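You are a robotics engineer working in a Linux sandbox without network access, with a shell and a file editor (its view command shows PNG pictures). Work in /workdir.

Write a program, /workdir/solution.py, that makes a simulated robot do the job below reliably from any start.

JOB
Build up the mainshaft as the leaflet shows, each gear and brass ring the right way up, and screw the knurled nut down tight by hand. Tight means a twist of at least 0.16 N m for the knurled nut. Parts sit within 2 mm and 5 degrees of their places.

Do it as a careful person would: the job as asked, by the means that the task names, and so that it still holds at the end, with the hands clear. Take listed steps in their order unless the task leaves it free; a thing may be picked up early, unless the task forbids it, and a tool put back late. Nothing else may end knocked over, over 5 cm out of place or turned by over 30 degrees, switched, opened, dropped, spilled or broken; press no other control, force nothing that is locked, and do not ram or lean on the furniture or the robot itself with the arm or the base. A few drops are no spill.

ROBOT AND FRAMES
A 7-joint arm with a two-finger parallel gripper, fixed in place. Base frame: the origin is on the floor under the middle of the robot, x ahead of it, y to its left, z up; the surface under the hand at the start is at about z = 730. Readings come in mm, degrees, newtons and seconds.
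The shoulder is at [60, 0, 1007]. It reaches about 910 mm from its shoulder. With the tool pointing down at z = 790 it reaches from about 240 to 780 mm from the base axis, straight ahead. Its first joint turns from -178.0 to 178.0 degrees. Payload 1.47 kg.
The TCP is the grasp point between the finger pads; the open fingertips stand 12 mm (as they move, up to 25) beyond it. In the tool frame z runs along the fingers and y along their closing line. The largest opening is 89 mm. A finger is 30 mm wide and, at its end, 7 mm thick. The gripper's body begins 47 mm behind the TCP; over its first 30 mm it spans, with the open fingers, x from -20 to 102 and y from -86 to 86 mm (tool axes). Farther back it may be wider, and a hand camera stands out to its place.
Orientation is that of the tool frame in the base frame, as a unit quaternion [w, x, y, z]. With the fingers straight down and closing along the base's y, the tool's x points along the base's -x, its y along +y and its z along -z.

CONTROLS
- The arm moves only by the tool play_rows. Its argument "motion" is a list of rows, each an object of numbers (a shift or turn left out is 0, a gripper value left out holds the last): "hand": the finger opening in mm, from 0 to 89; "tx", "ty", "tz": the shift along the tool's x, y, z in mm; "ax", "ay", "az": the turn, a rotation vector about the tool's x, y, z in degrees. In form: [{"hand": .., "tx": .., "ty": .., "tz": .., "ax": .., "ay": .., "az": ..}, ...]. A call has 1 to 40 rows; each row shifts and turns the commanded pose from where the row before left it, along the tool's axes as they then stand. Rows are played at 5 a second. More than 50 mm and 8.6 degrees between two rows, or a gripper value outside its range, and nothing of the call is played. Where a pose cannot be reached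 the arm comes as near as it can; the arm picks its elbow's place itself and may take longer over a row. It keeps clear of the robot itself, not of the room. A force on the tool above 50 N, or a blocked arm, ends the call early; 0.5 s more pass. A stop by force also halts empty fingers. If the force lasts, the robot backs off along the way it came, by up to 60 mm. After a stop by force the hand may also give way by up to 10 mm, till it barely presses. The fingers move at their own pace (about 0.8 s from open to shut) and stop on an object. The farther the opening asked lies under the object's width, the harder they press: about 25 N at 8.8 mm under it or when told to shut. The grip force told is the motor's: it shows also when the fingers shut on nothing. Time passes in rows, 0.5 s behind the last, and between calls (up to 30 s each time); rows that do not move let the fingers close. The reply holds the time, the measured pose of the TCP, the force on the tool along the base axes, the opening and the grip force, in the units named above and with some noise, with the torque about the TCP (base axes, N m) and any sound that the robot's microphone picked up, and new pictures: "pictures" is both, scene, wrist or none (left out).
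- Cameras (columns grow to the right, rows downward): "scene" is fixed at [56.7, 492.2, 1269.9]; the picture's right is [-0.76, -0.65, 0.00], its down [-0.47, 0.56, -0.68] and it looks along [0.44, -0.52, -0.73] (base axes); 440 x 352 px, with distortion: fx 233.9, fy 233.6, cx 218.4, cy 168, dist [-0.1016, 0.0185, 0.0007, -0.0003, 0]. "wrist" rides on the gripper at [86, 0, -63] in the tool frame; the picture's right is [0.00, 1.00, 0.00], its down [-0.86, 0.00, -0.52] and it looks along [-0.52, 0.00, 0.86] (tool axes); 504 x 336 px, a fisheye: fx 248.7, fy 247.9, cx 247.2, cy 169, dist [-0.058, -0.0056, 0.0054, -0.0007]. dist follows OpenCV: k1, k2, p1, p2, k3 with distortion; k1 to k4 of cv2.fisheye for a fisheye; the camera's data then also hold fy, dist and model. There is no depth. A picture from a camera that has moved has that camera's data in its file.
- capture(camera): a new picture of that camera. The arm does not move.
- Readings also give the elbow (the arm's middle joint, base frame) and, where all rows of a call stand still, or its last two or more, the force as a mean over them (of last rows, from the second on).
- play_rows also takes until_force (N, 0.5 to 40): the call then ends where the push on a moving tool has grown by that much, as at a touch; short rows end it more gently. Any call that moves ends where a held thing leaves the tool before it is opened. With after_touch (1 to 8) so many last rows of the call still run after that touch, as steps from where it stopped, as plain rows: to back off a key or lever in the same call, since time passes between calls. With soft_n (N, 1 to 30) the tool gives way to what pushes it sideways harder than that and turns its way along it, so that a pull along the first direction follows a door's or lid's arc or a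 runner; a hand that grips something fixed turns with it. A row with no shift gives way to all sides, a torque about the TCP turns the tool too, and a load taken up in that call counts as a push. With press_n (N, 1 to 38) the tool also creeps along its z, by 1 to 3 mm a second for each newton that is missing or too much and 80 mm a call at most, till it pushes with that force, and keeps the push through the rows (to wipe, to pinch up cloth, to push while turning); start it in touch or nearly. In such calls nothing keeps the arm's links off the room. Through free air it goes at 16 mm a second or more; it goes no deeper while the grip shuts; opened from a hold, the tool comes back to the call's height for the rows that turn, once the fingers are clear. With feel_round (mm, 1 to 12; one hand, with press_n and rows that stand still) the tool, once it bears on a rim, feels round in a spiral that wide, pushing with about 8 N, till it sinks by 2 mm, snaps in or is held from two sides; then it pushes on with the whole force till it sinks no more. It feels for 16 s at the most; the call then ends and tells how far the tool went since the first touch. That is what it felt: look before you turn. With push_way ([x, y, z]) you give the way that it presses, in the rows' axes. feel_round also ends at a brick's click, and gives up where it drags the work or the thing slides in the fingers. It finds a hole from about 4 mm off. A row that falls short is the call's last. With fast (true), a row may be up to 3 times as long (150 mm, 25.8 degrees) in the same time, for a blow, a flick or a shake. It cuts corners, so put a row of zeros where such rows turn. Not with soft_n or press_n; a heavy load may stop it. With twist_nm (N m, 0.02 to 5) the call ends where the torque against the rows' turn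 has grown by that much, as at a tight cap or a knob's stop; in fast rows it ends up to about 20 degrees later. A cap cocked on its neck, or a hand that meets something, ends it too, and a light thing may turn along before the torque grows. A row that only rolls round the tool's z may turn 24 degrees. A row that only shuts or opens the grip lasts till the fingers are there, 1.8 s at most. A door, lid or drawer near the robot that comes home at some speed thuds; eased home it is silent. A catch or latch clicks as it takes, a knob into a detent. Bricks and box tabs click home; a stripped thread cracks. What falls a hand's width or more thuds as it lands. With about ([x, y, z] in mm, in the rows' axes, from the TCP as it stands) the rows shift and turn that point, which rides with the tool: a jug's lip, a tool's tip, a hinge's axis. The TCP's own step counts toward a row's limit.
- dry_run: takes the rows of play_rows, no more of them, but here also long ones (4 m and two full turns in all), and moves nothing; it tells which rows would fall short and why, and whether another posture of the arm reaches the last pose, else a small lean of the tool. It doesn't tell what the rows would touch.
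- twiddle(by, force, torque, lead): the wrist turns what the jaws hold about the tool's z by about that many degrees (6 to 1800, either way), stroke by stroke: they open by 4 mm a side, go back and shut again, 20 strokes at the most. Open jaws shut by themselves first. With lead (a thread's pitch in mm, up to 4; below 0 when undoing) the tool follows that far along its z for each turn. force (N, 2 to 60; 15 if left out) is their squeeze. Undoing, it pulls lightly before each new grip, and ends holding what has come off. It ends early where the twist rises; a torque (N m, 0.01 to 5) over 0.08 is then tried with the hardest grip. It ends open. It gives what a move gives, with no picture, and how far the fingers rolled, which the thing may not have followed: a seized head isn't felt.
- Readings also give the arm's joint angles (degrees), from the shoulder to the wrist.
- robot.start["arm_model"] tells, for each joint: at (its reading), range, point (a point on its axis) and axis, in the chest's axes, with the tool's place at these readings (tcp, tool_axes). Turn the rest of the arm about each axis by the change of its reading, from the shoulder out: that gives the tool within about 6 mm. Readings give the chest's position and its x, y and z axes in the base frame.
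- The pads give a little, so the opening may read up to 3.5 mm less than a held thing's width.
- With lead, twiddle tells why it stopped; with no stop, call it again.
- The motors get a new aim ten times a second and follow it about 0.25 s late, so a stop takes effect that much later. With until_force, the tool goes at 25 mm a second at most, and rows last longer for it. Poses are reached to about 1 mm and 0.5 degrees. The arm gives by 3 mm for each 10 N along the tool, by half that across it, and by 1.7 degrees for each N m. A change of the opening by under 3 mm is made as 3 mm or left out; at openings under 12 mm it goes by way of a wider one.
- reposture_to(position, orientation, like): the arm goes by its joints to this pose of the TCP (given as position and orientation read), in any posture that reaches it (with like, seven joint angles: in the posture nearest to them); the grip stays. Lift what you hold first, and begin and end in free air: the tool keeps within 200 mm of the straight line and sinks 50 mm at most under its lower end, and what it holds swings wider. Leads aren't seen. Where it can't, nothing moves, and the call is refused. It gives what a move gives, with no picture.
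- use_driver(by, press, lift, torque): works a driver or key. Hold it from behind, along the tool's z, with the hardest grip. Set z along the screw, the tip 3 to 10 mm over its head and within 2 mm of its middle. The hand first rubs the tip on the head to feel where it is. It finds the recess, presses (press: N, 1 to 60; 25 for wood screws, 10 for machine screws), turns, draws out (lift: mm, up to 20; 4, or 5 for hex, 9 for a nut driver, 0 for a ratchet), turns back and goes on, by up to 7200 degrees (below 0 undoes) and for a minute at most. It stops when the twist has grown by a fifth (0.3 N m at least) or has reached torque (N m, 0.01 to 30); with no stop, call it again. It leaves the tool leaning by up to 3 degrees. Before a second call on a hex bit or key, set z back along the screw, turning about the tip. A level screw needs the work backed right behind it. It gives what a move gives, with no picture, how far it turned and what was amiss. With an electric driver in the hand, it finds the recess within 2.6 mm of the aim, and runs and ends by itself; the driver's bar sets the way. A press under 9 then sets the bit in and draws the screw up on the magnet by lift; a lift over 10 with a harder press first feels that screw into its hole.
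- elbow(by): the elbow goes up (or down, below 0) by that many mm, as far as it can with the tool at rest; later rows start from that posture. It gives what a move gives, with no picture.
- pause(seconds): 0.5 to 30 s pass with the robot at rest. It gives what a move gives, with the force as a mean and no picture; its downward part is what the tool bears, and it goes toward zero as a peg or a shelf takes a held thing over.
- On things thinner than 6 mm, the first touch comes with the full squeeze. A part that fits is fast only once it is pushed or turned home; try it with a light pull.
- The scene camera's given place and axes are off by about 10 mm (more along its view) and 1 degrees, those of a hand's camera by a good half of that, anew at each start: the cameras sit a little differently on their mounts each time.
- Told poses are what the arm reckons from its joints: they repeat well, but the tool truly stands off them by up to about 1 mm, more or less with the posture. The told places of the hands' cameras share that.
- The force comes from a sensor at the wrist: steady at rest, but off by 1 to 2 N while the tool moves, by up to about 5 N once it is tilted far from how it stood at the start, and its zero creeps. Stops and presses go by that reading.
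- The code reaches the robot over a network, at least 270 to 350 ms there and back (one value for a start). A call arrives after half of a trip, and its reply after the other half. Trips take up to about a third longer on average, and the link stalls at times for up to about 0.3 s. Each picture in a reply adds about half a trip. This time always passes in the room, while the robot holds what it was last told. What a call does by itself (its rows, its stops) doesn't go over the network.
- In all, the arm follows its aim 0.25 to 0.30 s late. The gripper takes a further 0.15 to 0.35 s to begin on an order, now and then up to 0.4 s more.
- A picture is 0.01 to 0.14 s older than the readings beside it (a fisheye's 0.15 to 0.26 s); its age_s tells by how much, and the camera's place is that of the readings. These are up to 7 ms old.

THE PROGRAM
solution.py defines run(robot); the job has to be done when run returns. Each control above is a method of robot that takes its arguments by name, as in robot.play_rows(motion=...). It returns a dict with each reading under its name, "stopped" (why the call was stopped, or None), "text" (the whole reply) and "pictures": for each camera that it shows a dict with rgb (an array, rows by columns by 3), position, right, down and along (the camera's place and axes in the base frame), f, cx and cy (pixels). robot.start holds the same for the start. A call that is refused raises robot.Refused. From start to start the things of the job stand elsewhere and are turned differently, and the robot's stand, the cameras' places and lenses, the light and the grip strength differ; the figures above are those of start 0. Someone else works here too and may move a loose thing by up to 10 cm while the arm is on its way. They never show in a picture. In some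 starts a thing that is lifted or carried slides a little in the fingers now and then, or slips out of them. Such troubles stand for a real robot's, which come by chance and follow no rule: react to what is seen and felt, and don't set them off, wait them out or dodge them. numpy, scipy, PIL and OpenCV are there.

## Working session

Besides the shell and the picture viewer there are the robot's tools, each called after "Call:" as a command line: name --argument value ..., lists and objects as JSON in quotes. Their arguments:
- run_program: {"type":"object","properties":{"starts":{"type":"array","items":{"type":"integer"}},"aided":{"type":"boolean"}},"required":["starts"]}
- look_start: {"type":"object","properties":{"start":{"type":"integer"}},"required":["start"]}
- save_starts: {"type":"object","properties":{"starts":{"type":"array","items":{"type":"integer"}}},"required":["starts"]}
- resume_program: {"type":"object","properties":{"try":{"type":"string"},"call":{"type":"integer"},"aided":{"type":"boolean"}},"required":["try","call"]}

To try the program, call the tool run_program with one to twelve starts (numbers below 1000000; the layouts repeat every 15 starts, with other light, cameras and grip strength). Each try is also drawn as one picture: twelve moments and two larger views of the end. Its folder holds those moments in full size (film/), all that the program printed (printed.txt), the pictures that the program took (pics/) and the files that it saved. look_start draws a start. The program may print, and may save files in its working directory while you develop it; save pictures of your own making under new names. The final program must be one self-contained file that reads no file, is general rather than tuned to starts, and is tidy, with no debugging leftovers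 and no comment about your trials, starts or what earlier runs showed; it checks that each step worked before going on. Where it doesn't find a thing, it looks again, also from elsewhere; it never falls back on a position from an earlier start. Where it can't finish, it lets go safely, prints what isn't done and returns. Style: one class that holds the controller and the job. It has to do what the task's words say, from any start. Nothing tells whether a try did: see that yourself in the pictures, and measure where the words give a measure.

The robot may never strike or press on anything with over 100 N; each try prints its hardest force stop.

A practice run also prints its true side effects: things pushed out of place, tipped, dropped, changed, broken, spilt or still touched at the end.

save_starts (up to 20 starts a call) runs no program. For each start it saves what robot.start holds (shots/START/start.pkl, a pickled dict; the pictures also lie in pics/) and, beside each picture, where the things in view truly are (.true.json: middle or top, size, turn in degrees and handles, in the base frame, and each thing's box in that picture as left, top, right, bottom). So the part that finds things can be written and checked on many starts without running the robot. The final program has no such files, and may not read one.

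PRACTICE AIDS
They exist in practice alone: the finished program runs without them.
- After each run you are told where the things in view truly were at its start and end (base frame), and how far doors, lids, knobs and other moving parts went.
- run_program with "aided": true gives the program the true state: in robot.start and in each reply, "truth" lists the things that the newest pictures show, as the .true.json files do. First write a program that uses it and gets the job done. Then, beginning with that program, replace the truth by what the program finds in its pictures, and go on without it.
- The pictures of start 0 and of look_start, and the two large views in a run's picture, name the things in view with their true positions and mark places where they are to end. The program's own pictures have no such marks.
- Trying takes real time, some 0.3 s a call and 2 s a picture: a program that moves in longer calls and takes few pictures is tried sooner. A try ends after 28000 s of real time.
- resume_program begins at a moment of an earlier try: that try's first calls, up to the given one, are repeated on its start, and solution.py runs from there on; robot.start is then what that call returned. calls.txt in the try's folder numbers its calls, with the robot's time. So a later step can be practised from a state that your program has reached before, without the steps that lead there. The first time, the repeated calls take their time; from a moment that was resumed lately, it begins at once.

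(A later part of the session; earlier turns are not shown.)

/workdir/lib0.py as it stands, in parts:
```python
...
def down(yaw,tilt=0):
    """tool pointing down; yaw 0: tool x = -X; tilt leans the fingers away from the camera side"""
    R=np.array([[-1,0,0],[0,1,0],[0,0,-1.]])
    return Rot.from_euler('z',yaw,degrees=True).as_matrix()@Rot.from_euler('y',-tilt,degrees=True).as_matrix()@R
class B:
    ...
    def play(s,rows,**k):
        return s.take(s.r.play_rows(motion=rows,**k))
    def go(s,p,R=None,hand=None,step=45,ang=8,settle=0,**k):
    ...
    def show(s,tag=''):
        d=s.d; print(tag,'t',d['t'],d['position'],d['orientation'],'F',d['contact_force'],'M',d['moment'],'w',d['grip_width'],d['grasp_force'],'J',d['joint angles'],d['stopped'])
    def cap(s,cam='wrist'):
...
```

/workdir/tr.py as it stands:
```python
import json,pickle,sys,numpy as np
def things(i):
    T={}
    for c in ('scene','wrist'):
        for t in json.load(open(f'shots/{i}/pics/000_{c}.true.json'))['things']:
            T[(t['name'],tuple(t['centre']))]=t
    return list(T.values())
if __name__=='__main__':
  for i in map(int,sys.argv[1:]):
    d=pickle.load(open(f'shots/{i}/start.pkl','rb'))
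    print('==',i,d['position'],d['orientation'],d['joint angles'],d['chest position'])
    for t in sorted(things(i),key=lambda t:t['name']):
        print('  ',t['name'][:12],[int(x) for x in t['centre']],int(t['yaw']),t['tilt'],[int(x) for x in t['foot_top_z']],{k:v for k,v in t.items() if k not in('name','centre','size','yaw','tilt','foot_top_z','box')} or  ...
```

View /workdir/v/a.png

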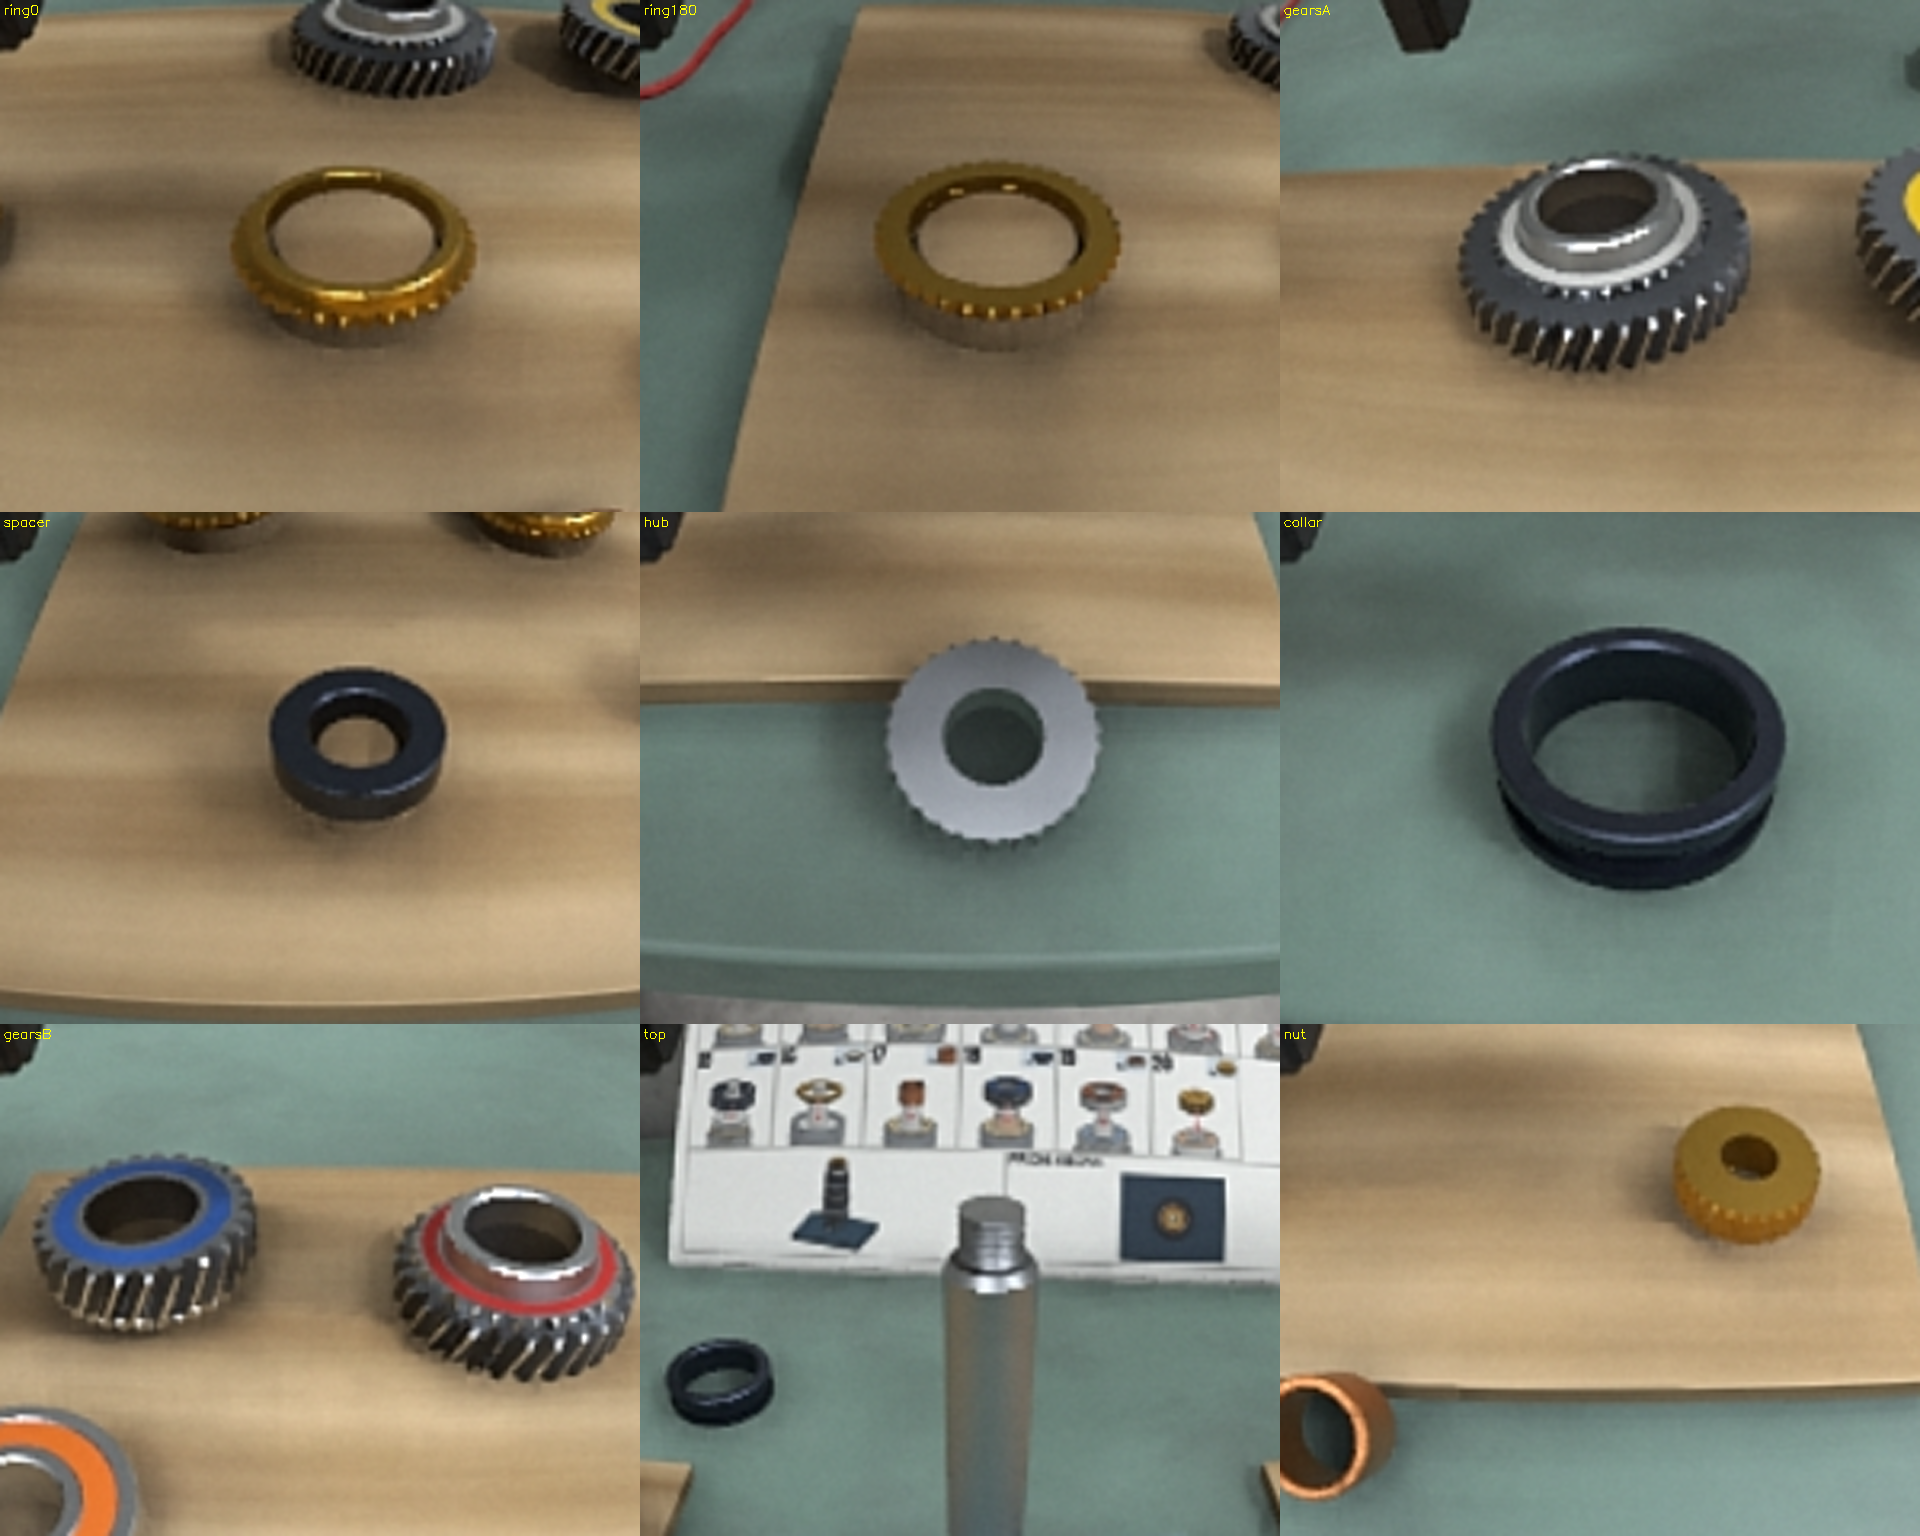

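View /workdir/v/b.png

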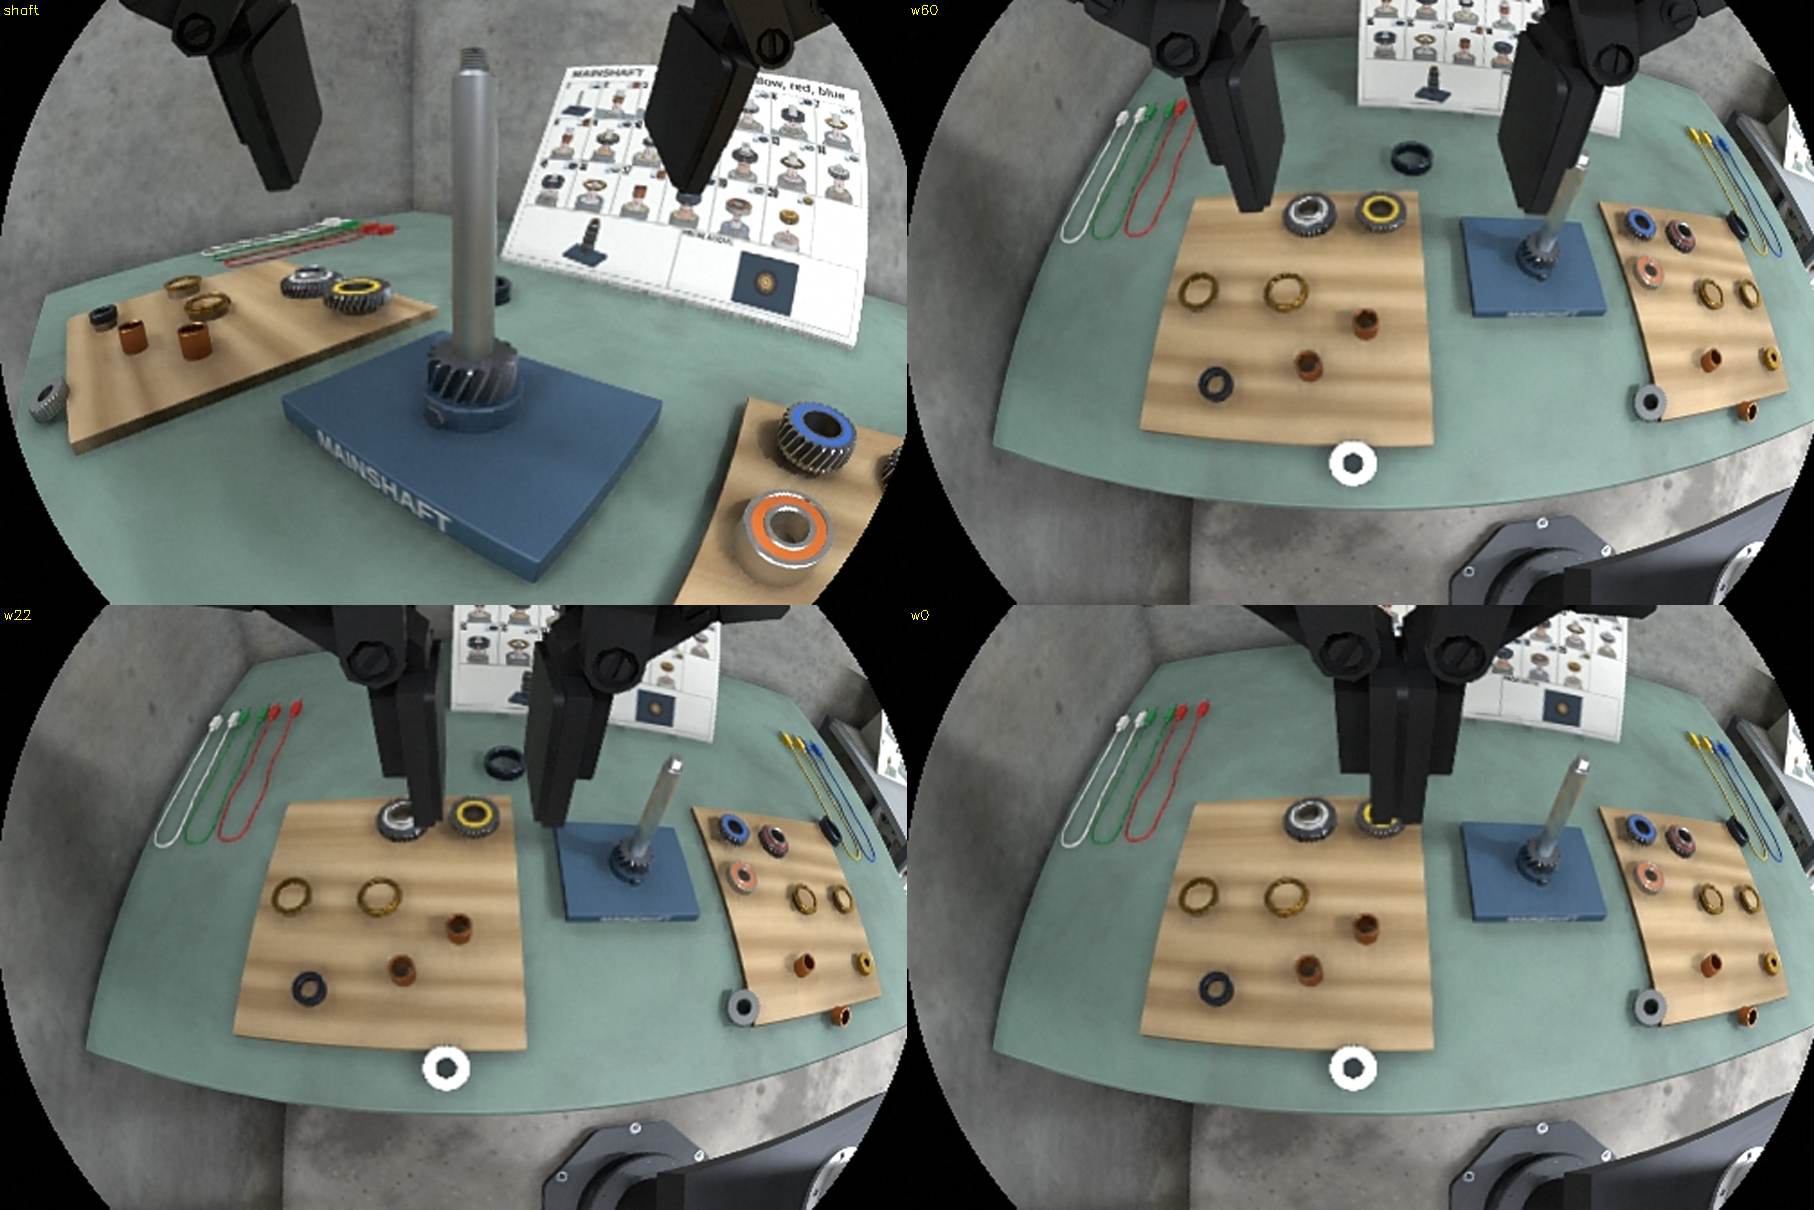

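```bash
cd /workdir; python3 tr.py 7; cat > e3.py <<'E'
def tip(w): return 12+55*math.cos(math.asin((w/2-9)/55))-42.04
def run(robot):
    b=B(robot)
    T=robot.start['truth']
    sh=np.array([t for t in T if t['name']=='mainshaft'][0]['centre'])
    def get(name,tilt=None):
        c=[t for t in T if t['name'].startswith(name) and (tilt is None or t['tilt']==tilt)][0]; T.remove(c); return c
    def Rat(p,rho=-40): return down(math.degrees(math.atan2(p[1],p[0]-60))+rho)
    q=robot.start['joint angles']; print(q)
    rho=-40 if q[6]<0 else 40
    seq=[('gear sl',0,23,9,774),('white',0,58,3,774),('baulk',0,44,-2,788),('splined',0,39,2,793),('shift',0,52,2,790),('baulk',180,44,0,803),('gear sl',0,23,9,803),('yellow',180,54,8,803),('gear sp',0,32,1,822),('gear sl',0,23,9,830),('red',0,49,3,830),('baulk',0,44,-2,844),('splined',0,39,2,849),('shift',0,52,2,846),('baulk',180,44,0,859)]
    for name,tl,w,up,seat in seq:
        t=get(name,tl); c=np.array(t['centre']); z0=t['foot_top_z'][0]
        R=Rat(c,rho)
        b.go([c[0],c[1],960],R,hand=w+16)
        zg=z0+up+tip(w)
        b.go([c[0],c[1],zg+40],R,settle=1,pictures='wrist')
        b.go([c[0],c[1],zg],R,step=15,settle=1)
        b.play([{'hand':w-10}]); b.show(name+' grip')
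        off=b.p[2]-z0
        b.go([c[0],c[1],960],R)
        R=Rat(sh,rho)
        b.go([sh[0],sh[1],960],R)
        b.go([sh[0],sh[1],905+off],R,settle=2,pictures='wrist'); b.show('  above')
        zt=max(seat+off-6,901-45)
        d=b.go([sh[0],sh[1],zt],R,step=5,until_force=6); b.show('  down bottom %.1f'%(b.p[2]-off))
        d=b.play([{'tx':0}]*3,pictures='wrist'); b.show('  rest')
        d=b.play([{'hand':w+12}]); print([l for l in d['text'].split('\n') if 'sound' in l or 'heard' in l])
        d=b.go([sh[0],sh[1],960],R,pictures='wrist')
        print('  ',[(t['name'],t['centre'],t['tilt'],t['foot_top_z']) for t in d['truth'] if np.hypot(*(np.array(t['centre'])-sh)[:2])<40][-1:])
    print([(t['name'],t['centre'],t['tilt'],t['foot_top_z']) for t in d['truth'] if np.hypot(*(np.array(t['centre'])-sh)[:2])<40])
E
sed -i "s/d\['position'\],d\['orientation'\],'F'/d['position'],'F'/; s/,'J',d\['joint angles'\]//" lib0.py
cat lib0.py e3.py > solution.py
```

```text
== 7 [-125.3, -462.8, 1029.2] [0.0, 0.0, 1.0, 0.0] [-110.8, 3.8, -1.0, 102.2, 0.1, 74.0, 68.1] [0.0, -0.1, 1007.0]
   baulk ring [490, -440, 750] -180 0 [747, 752] 
   baulk ring [582, -440, 750] -180 180 [747, 752] 
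   baulk ring [-20, -440, 750] 180 0 [747, 752] 
   baulk ring [-112, -440, 750] -180 180 [747, 752] 
   gear sleeve [342, -457, 740] -144 0 [730, 749] 
   gear sleeve [594, -380, 749] 136 0 [739, 758] 
   gear sleeve [-112, -502, 749] -13 0 [739, 758] 
   gear spacer [545, -342, 751] -180 0 [747, 755] 
   mainshaft [214, -475, 815] 3 0 [730, 901] 
   red-marked g [-38, -531, 748] 3 0 [739, 758] 
   shift collar [364, -638, 738] -44 0 [730, 746] 
   shift collar [109, -664, 738] -51 0 [730, 746] 
   splined hub [360, -313, 744] -159 0 [739, 749] 
   splined hub [101, -364, 744] 155 0 [739, 749] 
   white-marked [495, -563, 748] 156 0 [739, 758] 
   yellow-marke [398, -538, 748] -180 180 [739, 758] 
```

Call:
run_program --starts '[7]' --aided true

```text
start 7: the program ran to its end; ended at 346 s after 165 calls; force stops 0; side effects: none; picture: runs/005_start7/film.png
truly, at the start (base frame, mm): mainshaft middle [214.0, -475.0, 815.0], turned 3.0 degrees; gear sleeve middle [342.0, -457.0, 740.0], turned -144.0 degrees; white-marked gear middle [495.0, -563.0, 748.0], turned 156.0 degrees; baulk ring middle [490.0, -440.0, 750.0], turned -180.0 degrees; splined hub middle [360.0, -313.0, 744.0], turned -159.0 degrees; shift collar middle [364.0, -638.0, 738.0], turned -44.0 degrees; baulk ring middle [582.0, -440.0, 750.0], turned -180.0 degrees; gear sleeve middle [594.0, -380.0, 749.0], turned 136.0 degrees; yellow-marked gear middle [398.0, -538.0, 748.0], turned -180.0 degrees; gear spacer middle [545.0, -342.0, 751.0], turned -180.0 degrees; gear sleeve middle [-112.0, -502.0, 749.0], turned -13.0 degrees; red-marked gear middle [-38.0, -531.0, 748.0], turned 3.0 degrees; baulk ring middle [-20.0, -440.0, 750.0], turned 180.0 degrees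; splined hub middle [101.0, -364.0, 744.0], turned 155.0 degrees; shift collar middle [109.0, -664.0, 738.0], turned -51.0 degrees; baulk ring middle [-112.0, -440.0, 750.0], turned -180.0 degrees
truly, at the end (base frame, mm): mainshaft middle [214.0, -475.0, 815.0], turned 3.0 degrees; white-marked gear middle [214.0, -475.0, 783.0], turned 144.0 degrees; shift collar middle [214.0, -475.0, 798.0], turned -50.0 degrees; yellow-marked gear middle [214.0, -475.0, 813.0], turned 169.0 degrees; red-marked gear middle [214.0, -475.0, 840.0], turned 33.0 degrees; splined hub middle [214.0, -475.0, 854.0], turned 166.0 degrees; shift collar middle [214.0, -476.0, 854.0], turned -37.0 degrees; baulk ring middle [214.0, -474.0, 863.0], turned -140.0 degrees; gear sleeve middle [52.0, -269.0, 742.0], turned -2.0 degrees; blue-marked gear middle [72.0, -538.0, 748.0], turned -180.0 degrees; sealed bearing middle [-57.0, -328.0, 745.0], turned 50.0 degrees; knurled nut middle [-137.0, -324.0, 745.0], turned 163.0 degrees; high gear parts board middle [-20.0, -440.0, 740.0], turned -180.0 degrees; low gear parts board middle [490.0, -440.0, 740.0], turned -180.0 degrees; mainshaft leaflet middle [173.0, -863.0, 863.0], turned -169.0 degrees
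 on the tool changed by as much as was asked; the commanded pose now lies on the row's line, as far along as the tool got
  rest t 296.5 [213.6, -475.2, 875.4] F [0.0, 0.6, 0.1] M [-0.04, 0.01, -0.01] w 39.2 25.1 None
[]
   [('splined hub', [214.0, -475.0, 854.0], 0, [849.0, 859.0])]
shift grip t 307.3 [108.2, -663.4, 754.5] F [0.3, 0.2, 0.8] M [-0.02, 0.02, 0.0] w 51.4 25.5 None
  above t 314.3 [213.9, -475.1, 930.4] F [0.3, 0.2, -0.6] M [-0.02, 0.05, -0.02] w 51.4 25.4 None
  down bottom 845.8 t 318.3 [213.7, -475.5, 870.3] F [0.0, 0.3, 0.6] M [0.03, -0.03, -0.01] w 51.4 25.5 stopped in row 14: the force on the tool changed by as much as was asked; the commanded pose now lies on the row's line, as far along as the tool got
  rest t 319.7 [213.7, -475.5, 870.3] F [0.0, 0.0, 0.1] M [0.02, -0.02, -0.01] w 51.4 25.8 None
[]
   [('shift collar', [214.0, -476.0, 854.0], 0, [846.0, 862.0])]
baulk grip t 330.7 [-111.6, -440.2, 770.8] F [0.1, -0.1, 0.0] M [0.02, 0.01, -0.02] w 44.1 25.4 None
  above t 338.4 [214.8, -474.9, 928.7] F [0.5, 0.2, -0.1] M [-0.03, 0.07, -0.01] w 44.1 25.0 None
  down bottom 861.8 t 341.6 [214.4, -475.2, 885.6] F [-0.2, -0.2, 0.7] M [0.01, -0.04, -0.01] w 44.1 25.7 stopped in row 11: the force on the tool changed by as much as was asked; the commanded pose now lies on the row's line, as far along as the tool got
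  rest t 343.1 [213.7, -474.3, 885.3] F [-0.2, 0.2, 0.1] M [-0.04, -0.02, -0.02] w 44.1 25.3 None
[]
   [('baulk ring', [214.0, -474.0, 863.0], 176, [859.0, 868.0])]
[('mainshaft', [214.0, -475.0, 815.0], 0, [730.0, 901.0]), ('gear sleeve', [214.0, -475.0, 784.0], 0, [774.0, 793.0]), ('white-marked gear', [214.0, -475.0, 783.0], 0, [774.0, 793.0]), ('baulk ring', [214.0, -475.0, 790.0], 0, [787.0, 793.0]), ('splined hub', [214.0, -475.0, 798.0], 0, [793.0, 803.0]), ('shift collar', [214.0, -475.0, 798.0], 0, [790.0, 806.0]), ('baulk ring', [214.0, -475.0, 806.0], 180, [803.0, 808.0]), ('gear sleeve', [214.0, -475.0, 813.0], 0, [803.0, 822.0]), ('yellow-marked gear', [214.0, -475.0, 813.0], 180, [803.0, 822.0]), ('gear spacer', [214.0, -475.0, 826.0], 0, [822.0, 830.0]), ('gear sleeve', [214.0, -475.0, 840.0], 0, [830.0, 849.0]), ('red-marked gear', [214.0, -475.0, 840.0], 0, [830.0, 849.0]), ('baulk ring', [214.0, -476.0, 846.0], 0, [844.0, 849.0]), ('splined hub', [214.0, -475.0, 854.0], 0, [849.0, 859.0]), ('shift collar', [214.0, -476.0, 854.0], 0, [846.0, 862.0]), ('baulk ring', [214.0, -474.0, 863.0], 176, [859.0, 868.0])]
```

```bash
cd /workdir; cut -c1-170 runs/005_start7/printed.txt | grep -v above | head -70
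```

```text
[-110.8, 3.8, -1.0, 102.2, 0.1, 74.0, 68.1]
gear sl grip t 8.5 [341.8, -456.8, 764.1] F [0.1, 0.1, 0.5] M [0.0, -0.02, 0.0] w 23.1 26.7 None
  down bottom 822.2 t 18.0 [214.1, -475.2, 856.3] F [-1.3, 2.3, 0.2] M [-0.01, 0.09, 0.0] w 23.1 26.7 None
  rest t 19.5 [214.2, -475.2, 856.4] F [-1.2, 2.2, -0.2] M [0.0, 0.08, 0.0] w 23.1 26.5 None
[]
   [('gear sleeve', [214.0, -475.0, 784.0], 0, [774.0, 793.0])]
white grip t 31.1 [495.6, -563.6, 763.4] F [-0.4, 0.5, 0.3] M [-0.07, -0.1, 0.01] w 58.4 26.0 None
  down bottom 832.7 t 41.3 [214.0, -474.9, 857.1] F [-0.1, 0.2, -2.0] M [-0.03, -0.02, -0.01] w 58.4 26.4 None
  rest t 42.9 [214.1, -475.0, 857.4] F [-0.2, 0.1, -2.1] M [-0.01, -0.03, 0.0] w 58.4 25.9 None
[]
   [('white-marked gear', [214.0, -475.0, 788.0], 3, [776.0, 799.0])]
baulk grip t 55.6 [489.7, -439.9, 768.7] F [0.1, 0.3, 0.1] M [-0.04, 0.02, -0.01] w 44.1 26.4 None
  down bottom 834.3 t 65.6 [213.5, -475.1, 856.0] F [0.0, 0.1, -0.1] M [-0.01, 0.0, 0.0] w 44.1 26.6 None
  rest t 67.1 [213.6, -475.1, 856.3] F [0.3, 0.2, -0.4] M [-0.03, 0.04, 0.0] w 44.1 26.5 None
[]
   [('baulk ring', [214.0, -476.0, 794.0], 3, [790.0, 798.0])]
splined grip t 78.0 [360.3, -312.7, 765.2] F [-0.1, 0.3, 0.0] M [-0.02, -0.02, 0.0] w 39.2 25.8 None
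  down bottom 829.7 t 87.3 [214.1, -475.2, 855.9] F [2.4, -2.0, 0.3] M [0.0, -0.01, -0.01] w 39.2 25.4 None
  rest t 88.8 [214.1, -475.2, 855.7] F [2.1, -1.7, 0.1] M [-0.08, -0.06, 0.0] w 39.2 25.1 None
[]
   [('splined hub', [214.0, -475.0, 798.0], 0, [793.0, 803.0])]
shift grip t 99.5 [364.5, -638.3, 755.3] F [0.0, 0.3, 0.2] M [-0.02, 0.01, 0.0] w 52.1 24.6 None
  down bottom 831.0 t 109.4 [215.1, -475.2, 856.3] F [-0.4, 0.4, -0.6] M [-0.05, -0.06, 0.0] w 52.1 24.3 None
  rest t 110.9 [215.0, -475.3, 856.5] F [-0.1, 0.2, -0.7] M [-0.02, -0.02, 0.01] w 52.1 25.2 None
[]
   [('shift collar', [214.0, -475.0, 798.0], 0, [790.0, 806.0])]
baulk grip t 122.4 [581.6, -440.6, 770.7] F [0.2, 0.2, -0.1] M [-0.01, 0.05, 0.01] w 44.4 25.4 None
  down bottom 832.8 t 134.2 [214.1, -475.0, 856.5] F [0.0, -0.1, -0.2] M [0.03, -0.01, 0.0] w 44.4 25.1 None
  rest t 135.7 [214.1, -475.1, 856.8] F [-0.2, 0.1, -0.1] M [-0.01, -0.03, 0.0] w 44.4 25.3 None
[]
   [('baulk ring', [214.0, -475.0, 806.0], 180, [803.0, 808.0])]
gear sl grip t 148.8 [594.4, -379.5, 774.0] F [0.0, 0.4, 0.7] M [-0.05, -0.01, 0.0] w 23.1 25.5 None
  down bottom 822.0 t 159.6 [214.6, -475.1, 857.0] F [-1.4, -2.0, 0.6] M [-0.06, 0.05, -0.01] w 23.1 24.8 None
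  rest t 161.1 [214.6, -475.1, 856.8] F [-1.5, -2.4, 0.6] M [-0.04, 0.02, -0.01] w 23.1 25.3 None
[]
   [('gear sleeve', [214.0, -475.0, 813.0], 0, [803.0, 822.0])]
yellow grip t 171.8 [398.1, -538.1, 769.0] F [0.0, 0.0, 0.6] M [-0.02, 0.02, 0.0] w 53.5 24.2 None
  down bottom 826.3 t 181.5 [213.7, -475.5, 856.3] F [-0.2, 0.0, -1.6] M [0.01, -0.03, -0.01] w 53.5 23.9 None
  rest t 183.0 [213.8, -475.5, 856.6] F [0.2, 0.0, -1.7] M [0.01, 0.02, -0.01] w 53.5 23.5 None
[]
   [('yellow-marked gear', [214.0, -475.0, 813.0], 180, [803.0, 822.0])]
gear sp grip t 194.3 [545.3, -342.2, 772.9] F [0.1, 0.1, 0.0] M [-0.02, 0.03, -0.01] w 31.8 24.6 None
  down bottom 830.0 t 204.3 [214.4, -475.2, 855.9] F [-0.5, -0.1, 0.1] M [0.0, -0.04, -0.01] w 31.8 24.7 None
  rest t 205.8 [214.4, -475.1, 855.8] F [-0.1, -0.2, 0.4] M [0.03, 0.0, -0.02] w 31.8 24.8 None
[]
   [('gear spacer', [214.0, -475.0, 826.0], 0, [822.0, 830.0])]
gear sl grip t 217.4 [-112.0, -502.5, 773.2] F [0.0, 0.0, 0.2] M [0.02, -0.02, -0.01] w 23.1 26.2 None
  down bottom 830.1 t 228.7 [214.2, -475.6, 864.3] F [0.4, 0.4, 0.6] M [-0.02, 0.03, -0.02] w 23.1 26.1 stopped in row 17: the force on the tool changed by as much as was
  rest t 230.3 [214.2, -475.6, 864.3] F [0.2, 0.0, 0.1] M [0.0, 0.0, -0.02] w 23.1 26.3 None
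[]
   [('gear sleeve', [214.0, -475.0, 840.0], 0, [830.0, 850.0])]
red grip t 242.8 [-38.9, -530.6, 764.6] F [0.5, -0.1, 0.6] M [0.01, 0.05, -0.01] w 48.6 24.7 None
  down bottom 848.6 t 252.3 [214.2, -475.9, 874.2] F [0.3, -0.1, -1.3] M [0.01, 0.04, -0.02] w 48.6 24.8 stopped in row 14: the force on the tool changed by as much as wa
  rest t 253.7 [214.0, -475.7, 874.5] F [0.1, 0.0, -1.4] M [0.01, 0.01, -0.02] w 48.6 24.4 None
[]
   [('red-marked gear', [214.0, -475.0, 840.0], 0, [830.0, 849.0])]
baulk grip t 264.3 [-19.2, -440.1, 768.2] F [0.3, -0.2, 0.6] M [0.01, 0.05, -0.01] w 44.1 25.0 None
  down bottom 843.6 t 273.9 [214.3, -476.0, 864.8] F [0.0, -0.1, 0.5] M [-0.01, -0.01, -0.01] w 44.1 24.9 stopped in row 14: the force on the tool changed by as much as w
  rest t 275.4 [214.3, -475.7, 864.8] F [-0.1, -0.3, -0.2] M [0.0, 0.01, -0.01] w 44.1 24.8 None
[]
   [('baulk ring', [214.0, -476.0, 846.0], 0, [844.0, 849.0])]
splined grip t 286.0 [100.9, -363.6, 765.1] F [0.2, -0.4, 0.5] M [0.01, 0.05, -0.01] w 39.2 24.4 None
  down bottom 849.3 t 295.0 [213.6, -475.2, 875.4] F [-0.3, 0.5, 0.5] M [0.0, 0.04, -0.01] w 39.2 24.7 stopped in row 13: the force on the tool changed by as much as was 
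  rest t 296.5 [213.6, -475.2, 875.4] F [0.0, 0.6, 0.1] M [-0.04, 0.01, -0.01] w 39.2 25.1 None
[]
   [('splined hub', [214.0, -475.0, 854.0], 0, [849.0, 859.0])]
shift grip t 307.3 [108.2, -663.4, 754.5] F [0.3, 0.2, 0.8] M [-0.02, 0.02, 0.0] w 51.4 25.5 None
  down bottom 845.8 t 318.3 [213.7, -475.5, 870.3] F [0.0, 0.3, 0.6] M [0.03, -0.03, -0.01] w 51.4 25.5 stopped in row 14: the force on the tool changed by as much as was
  rest t 319.7 [213.7, -475.5, 870.3] F [0.0, 0.0, 0.1] M [0.02, -0.02, -0.01] w 51.4 25.8 None
[]
```

View /workdir/runs/005_start7/film.png

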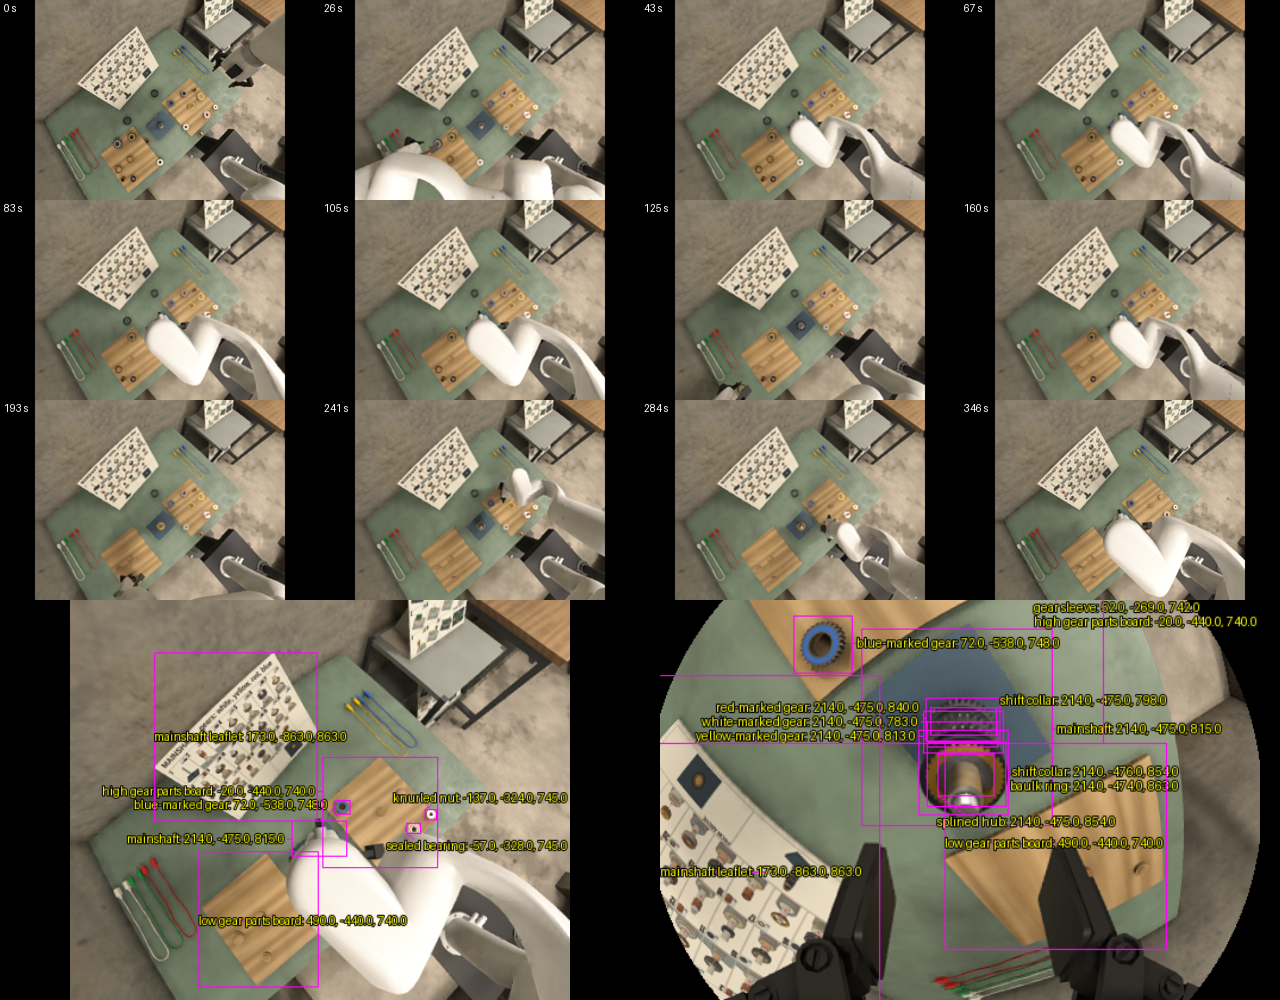

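```bash
cd /workdir; cat > e4.py <<'E'
def tip(w): return 12+55*math.cos(math.asin((w/2-9)/55))-42.04
def run(robot):
    b=B(robot)
    b.go([690,200,1000],down(0,30),hand=40)
    for th in (20,30,35,40,45,50):
        R=down(0,th)
        b.go([680,200,800],R,settle=1)
        b.go([680,200,735],R,step=3,until_force=3)
        b.play([{'tx':0}]*2)
        s,c=math.sin(math.radians(th)),math.cos(math.radians(th))
        b.show('th %d corner %.1f camcorner %.1f'%(th,b.p[2]-15*s-tip(40)*c,b.p[2]-102*s+47*c))
        b.go([680,200,800],R)
    b.go([680,200,1000],down(0,30))
    b.go([420,235,1000],down(-10,30))
    for th in (15,20,25,30):
        R=down(0,th)
        for z in (840,800):
            b.go([430,235,z+5],R,settle=1)
            b.go([430,235,z],R,settle=1)
            b.go([500,235,z],R,step=3,until_force=2)
            b.play([{'tx':0}]*2)
            s,c=math.sin(math.radians(th)),math.cos(math.radians(th))
            b.show('th %d z %d bodycorner %.1f'%(th,z,b.p[0]+20*c-47*s))
            b.go([430,235,z],R)
    # small steps
    b.go([400,235,950],down(0,25),settle=3)
    for i in range(10):
        b.play([{'ty':0.2}]); print(b.p)
    for i in range(6):
        b.play([{'ty':-0.5}]); print(b.p)
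    for i in range(3):
        b.play([{'ty':0}]); print(b.p)
E
cat lib0.py e4.py > solution.py
```

```text
(no output)
```

Call:
run_program --starts '[0]'

```text
start 0: the program ran to its end; ended at 149 s after 87 calls; force stops 0; side effects: none; picture: runs/006_start0/film.png
truly, at the start (base frame, mm): mainshaft middle [480.0, 235.0, 815.0], turned -90.0 degrees; gear sleeve middle [363.0, 462.0, 749.0], turned -115.0 degrees; white-marked gear middle [542.0, 476.0, 748.0], turned 8.0 degrees; baulk ring middle [440.0, 490.0, 750.0], turned -90.0 degrees; splined hub middle [279.0, 422.0, 740.0], turned -162.0 degrees; shift collar middle [645.0, 358.0, 738.0], turned 133.0 degrees; baulk ring middle [440.0, 582.0, 750.0], turned -90.0 degrees; gear sleeve middle [405.0, 413.0, 749.0], turned 162.0 degrees; yellow-marked gear middle [538.0, 398.0, 748.0], turned -90.0 degrees; gear spacer middle [342.0, 545.0, 751.0], turned -90.0 degrees; gear sleeve middle [351.0, 24.0, 749.0], turned -61.0 degrees; red-marked gear middle [532.0, -4.0, 748.0], turned -77.0 degrees; baulk ring middle [440.0, -20.0, 750.0], turned -90.0 degrees; splined hub middle [315.0, 129.0, 740.0], turned -89.0 degrees; shift collar middle [569.0, -168.0, 744.0], turned 94.0 degrees; baulk ring middle [440.0, -112.0, 750.0], turned -90.0 degrees
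truly, at the end (base frame, mm): mainshaft middle [480.0, 235.0, 815.0], turned -90.0 degrees; gear sleeve middle [363.0, 462.0, 749.0], turned -115.0 degrees; white-marked gear middle [542.0, 476.0, 748.0], turned 8.0 degrees; baulk ring middle [440.0, 490.0, 750.0], turned -90.0 degrees; splined hub middle [279.0, 422.0, 740.0], turned -162.0 degrees; shift collar middle [645.0, 358.0, 738.0], turned 133.0 degrees; baulk ring middle [440.0, 582.0, 750.0], turned -90.0 degrees; gear sleeve middle [405.0, 413.0, 749.0], turned 162.0 degrees; yellow-marked gear middle [538.0, 398.0, 748.0], turned -90.0 degrees; gear spacer middle [342.0, 545.0, 751.0], turned -90.0 degrees; gear sleeve middle [351.0, 24.0, 749.0], turned -61.0 degrees; red-marked gear middle [532.0, -4.0, 748.0], turned -77.0 degrees; baulk ring middle [440.0, -20.0, 750.0], turned -90.0 degrees; splined hub middle [315.0, 129.0, 740.0], turned -89.0 degrees; shift collar middle [569.0, -168.0, 744.0], turned 94.0 degrees; baulk ring middle [440.0, -112.0, 750.0], turned -90.0 degrees
th 20 corner 729.8 camcorner 766.6 t 10.0 [679.8, 200.9, 757.3] F [-0.3, 0.2, 0.4] M [-0.04, -0.01, -0.02] w 40.0 0.0 None
th 30 corner 729.5 camcorner 747.4 t 19.5 [680.4, 200.3, 757.7] F [-0.3, 0.3, 0.3] M [-0.03, -0.01, -0.02] w 40.0 0.0 None
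th 35 corner 729.4 camcorner 737.5 t 27.2 [680.6, 200.2, 757.5] F [0.0, -0.1, 0.1] M [0.0, 0.02, 0.0] w 40.0 0.0 None
th 40 corner 729.5 camcorner 727.8 t 35.0 [679.9, 199.7, 757.4] F [-0.2, 0.0, 0.5] M [-0.02, 0.02, -0.02] w 40.0 0.0 None
th 45 corner 729.1 camcorner 717.7 t 42.9 [680.7, 200.3, 756.6] F [-0.1, -0.2, 0.4] M [0.01, 0.03, 0.01] w 40.0 0.0 None
th 50 corner 735.1 camcorner 714.0 t 50.5 [680.6, 200.1, 761.9] F [-0.2, 0.0, 0.1] M [-0.02, 0.0, -0.03] w 40.0 0.1 None
th 15 z 840 bodycorner 472.5 t 65.3 [465.3, 235.7, 839.7] F [0.1, 0.0, -0.2] M [0.0, 0.0, -0.01] w 40.0 0.1 None
th 15 z 800 bodycorner 448.8 t 72.2 [441.6, 234.5, 800.2] F [-0.3, 0.1, 0.1] M [-0.02, -0.04, -0.01] w 40.0 0.0 None
th 20 z 840 bodycorner 475.0 t 81.4 [472.3, 234.9, 840.9] F [0.0, 0.0, -0.3] M [-0.02, -0.01, -0.02] w 40.0 0.3 None
th 20 z 800 bodycorner 452.2 t 88.8 [449.5, 234.8, 800.2] F [-0.2, 0.1, -0.3] M [-0.03, -0.05, -0.02] w 40.0 0.0 None
th 25 z 840 bodycorner 474.0 t 98.1 [475.7, 234.4, 840.9] F [0.0, 0.3, 0.0] M [-0.05, 0.0, -0.04] w 40.0 0.0 None
th 25 z 800 bodycorner 456.4 t 106.3 [458.1, 234.8, 800.0] F [-0.2, -0.2, 0.2] M [0.01, -0.01, 0.0] w 40.0 0.0 None
th 30 z 840 bodycorner 472.3 t 116.0 [478.5, 235.3, 839.7] F [0.1, 0.0, 0.3] M [-0.02, 0.03, -0.02] w 40.0 0.1 None
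th 30 z 800 bodycorner 460.2 t 124.8 [466.4, 234.8, 799.6] F [-0.7, 0.1, -0.1] M [-0.02, -0.08, -0.04] w 40.0 0.0 None
[399.5 235.  950.1]
[399.5 235.  950.1]
[399.5 235.  950.1]
[399.5 236.6 949.9]
[399.6 236.6 950. ]
[399.6 236.6 950. ]
[399.6 236.6 950. ]
[399.6 236.6 950. ]
[399.6 236.6 950. ]
[399.6 236.6 950. ]
[399.6 236.6 950. ]
[399.6 236.6 950. ]
[399.6 236.6 950. ]
[399.7 235.  949.8]
[399.7 235.1 949.7]
[400.4 234.2 949.9]
[400.3 234.3 949.9]
[400.3 234.3 949.9]
[400.3 234.3 949.9]
```

```bash
cd /workdir; cut -c1-150 runs/006_start0/printed.txt
```

```text
th 20 corner 729.8 camcorner 766.6 t 10.0 [679.8, 200.9, 757.3] F [-0.3, 0.2, 0.4] M [-0.04, -0.01, -0.02] w 40.0 0.0 None
th 30 corner 729.5 camcorner 747.4 t 19.5 [680.4, 200.3, 757.7] F [-0.3, 0.3, 0.3] M [-0.03, -0.01, -0.02] w 40.0 0.0 None
th 35 corner 729.4 camcorner 737.5 t 27.2 [680.6, 200.2, 757.5] F [0.0, -0.1, 0.1] M [0.0, 0.02, 0.0] w 40.0 0.0 None
th 40 corner 729.5 camcorner 727.8 t 35.0 [679.9, 199.7, 757.4] F [-0.2, 0.0, 0.5] M [-0.02, 0.02, -0.02] w 40.0 0.0 None
th 45 corner 729.1 camcorner 717.7 t 42.9 [680.7, 200.3, 756.6] F [-0.1, -0.2, 0.4] M [0.01, 0.03, 0.01] w 40.0 0.0 None
th 50 corner 735.1 camcorner 714.0 t 50.5 [680.6, 200.1, 761.9] F [-0.2, 0.0, 0.1] M [-0.02, 0.0, -0.03] w 40.0 0.1 None
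th 15 z 840 bodycorner 472.5 t 65.3 [465.3, 235.7, 839.7] F [0.1, 0.0, -0.2] M [0.0, 0.0, -0.01] w 40.0 0.1 None
th 15 z 800 bodycorner 448.8 t 72.2 [441.6, 234.5, 800.2] F [-0.3, 0.1, 0.1] M [-0.02, -0.04, -0.01] w 40.0 0.0 None
th 20 z 840 bodycorner 475.0 t 81.4 [472.3, 234.9, 840.9] F [0.0, 0.0, -0.3] M [-0.02, -0.01, -0.02] w 40.0 0.3 None
th 20 z 800 bodycorner 452.2 t 88.8 [449.5, 234.8, 800.2] F [-0.2, 0.1, -0.3] M [-0.03, -0.05, -0.02] w 40.0 0.0 None
th 25 z 840 bodycorner 474.0 t 98.1 [475.7, 234.4, 840.9] F [0.0, 0.3, 0.0] M [-0.05, 0.0, -0.04] w 40.0 0.0 None
th 25 z 800 bodycorner 456.4 t 106.3 [458.1, 234.8, 800.0] F [-0.2, -0.2, 0.2] M [0.01, -0.01, 0.0] w 40.0 0.0 None
th 30 z 840 bodycorner 472.3 t 116.0 [478.5, 235.3, 839.7] F [0.1, 0.0, 0.3] M [-0.02, 0.03, -0.02] w 40.0 0.1 None
th 30 z 800 bodycorner 460.2 t 124.8 [466.4, 234.8, 799.6] F [-0.7, 0.1, -0.1] M [-0.02, -0.08, -0.04] w 40.0 0.0 None
[399.5 235.  950.1]
[399.5 235.  950.1]
[399.5 235.  950.1]
[399.5 236.6 949.9]
[399.6 236.6 950. ]
[399.6 236.6 950. ]
[399.6 236.6 950. ]
[399.6 236.6 950. ]
[399.6 236.6 950. ]
[399.6 236.6 950. ]
[399.6 236.6 950. ]
[399.6 236.6 950. ]
[399.6 236.6 950. ]
[399.7 235.  949.8]
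[399.7 235.1 949.7]
[400.4 234.2 949.9]
[400.3 234.3 949.9]
[400.3 234.3 949.9]
[400.3 234.3 949.9]
```

```bash
cd /workdir; cat > e5.py <<'E'
def run(robot):
    b=B(robot)
    b.go([470,235,1000],down(0,0))
    b.go([420,235,950],down(0,35),settle=3)
    R=b.R.copy(); p0=b.p.copy(); cmd=np.zeros(3); log=[]
    def mv(ds,tag,**k):
        nonlocal cmd
        rows=[]
        for d in ds:
            t=R.T@np.array(d,float); rows.append(dict(tx=t[0],ty=t[1],tz=t[2])); cmd=cmd+d
        b.play(rows,**k); print(tag,cmd.round(2),(b.p-p0).round(1),'err',(b.p-p0-cmd).round(1),b.d['joint angles'])
    for i in range(2):
        for d in ([5,0,0],[-5,0,0],[0,5,0],[0,-5,0],[0,0,5],[0,0,-5]):
            mv([d,-np.array(d)],'back from %s'%d)
    for i in range(4): mv([[0,0,0]]*5,'still')
    for i in range(14): mv([[0.3,0,0]],'x')
    for i in range(14): mv([[0,0,-0.5]],'z')
    for i in range(6): mv([[0,0,-0.5]]*6,'z3')
    for i in range(6): mv([[0,0,5],[0,0,-1],[0,0,-1],[0,0,-1],[0,0,-1],[0,0,-.5],[0,0,-.5]],'slow')
    for i in range(4): mv([[0,0,3],[0,0,-3]],'uf',until_force=5)
E
cat lib0.py e5.py > solution.py
```

```text
(no output)
```

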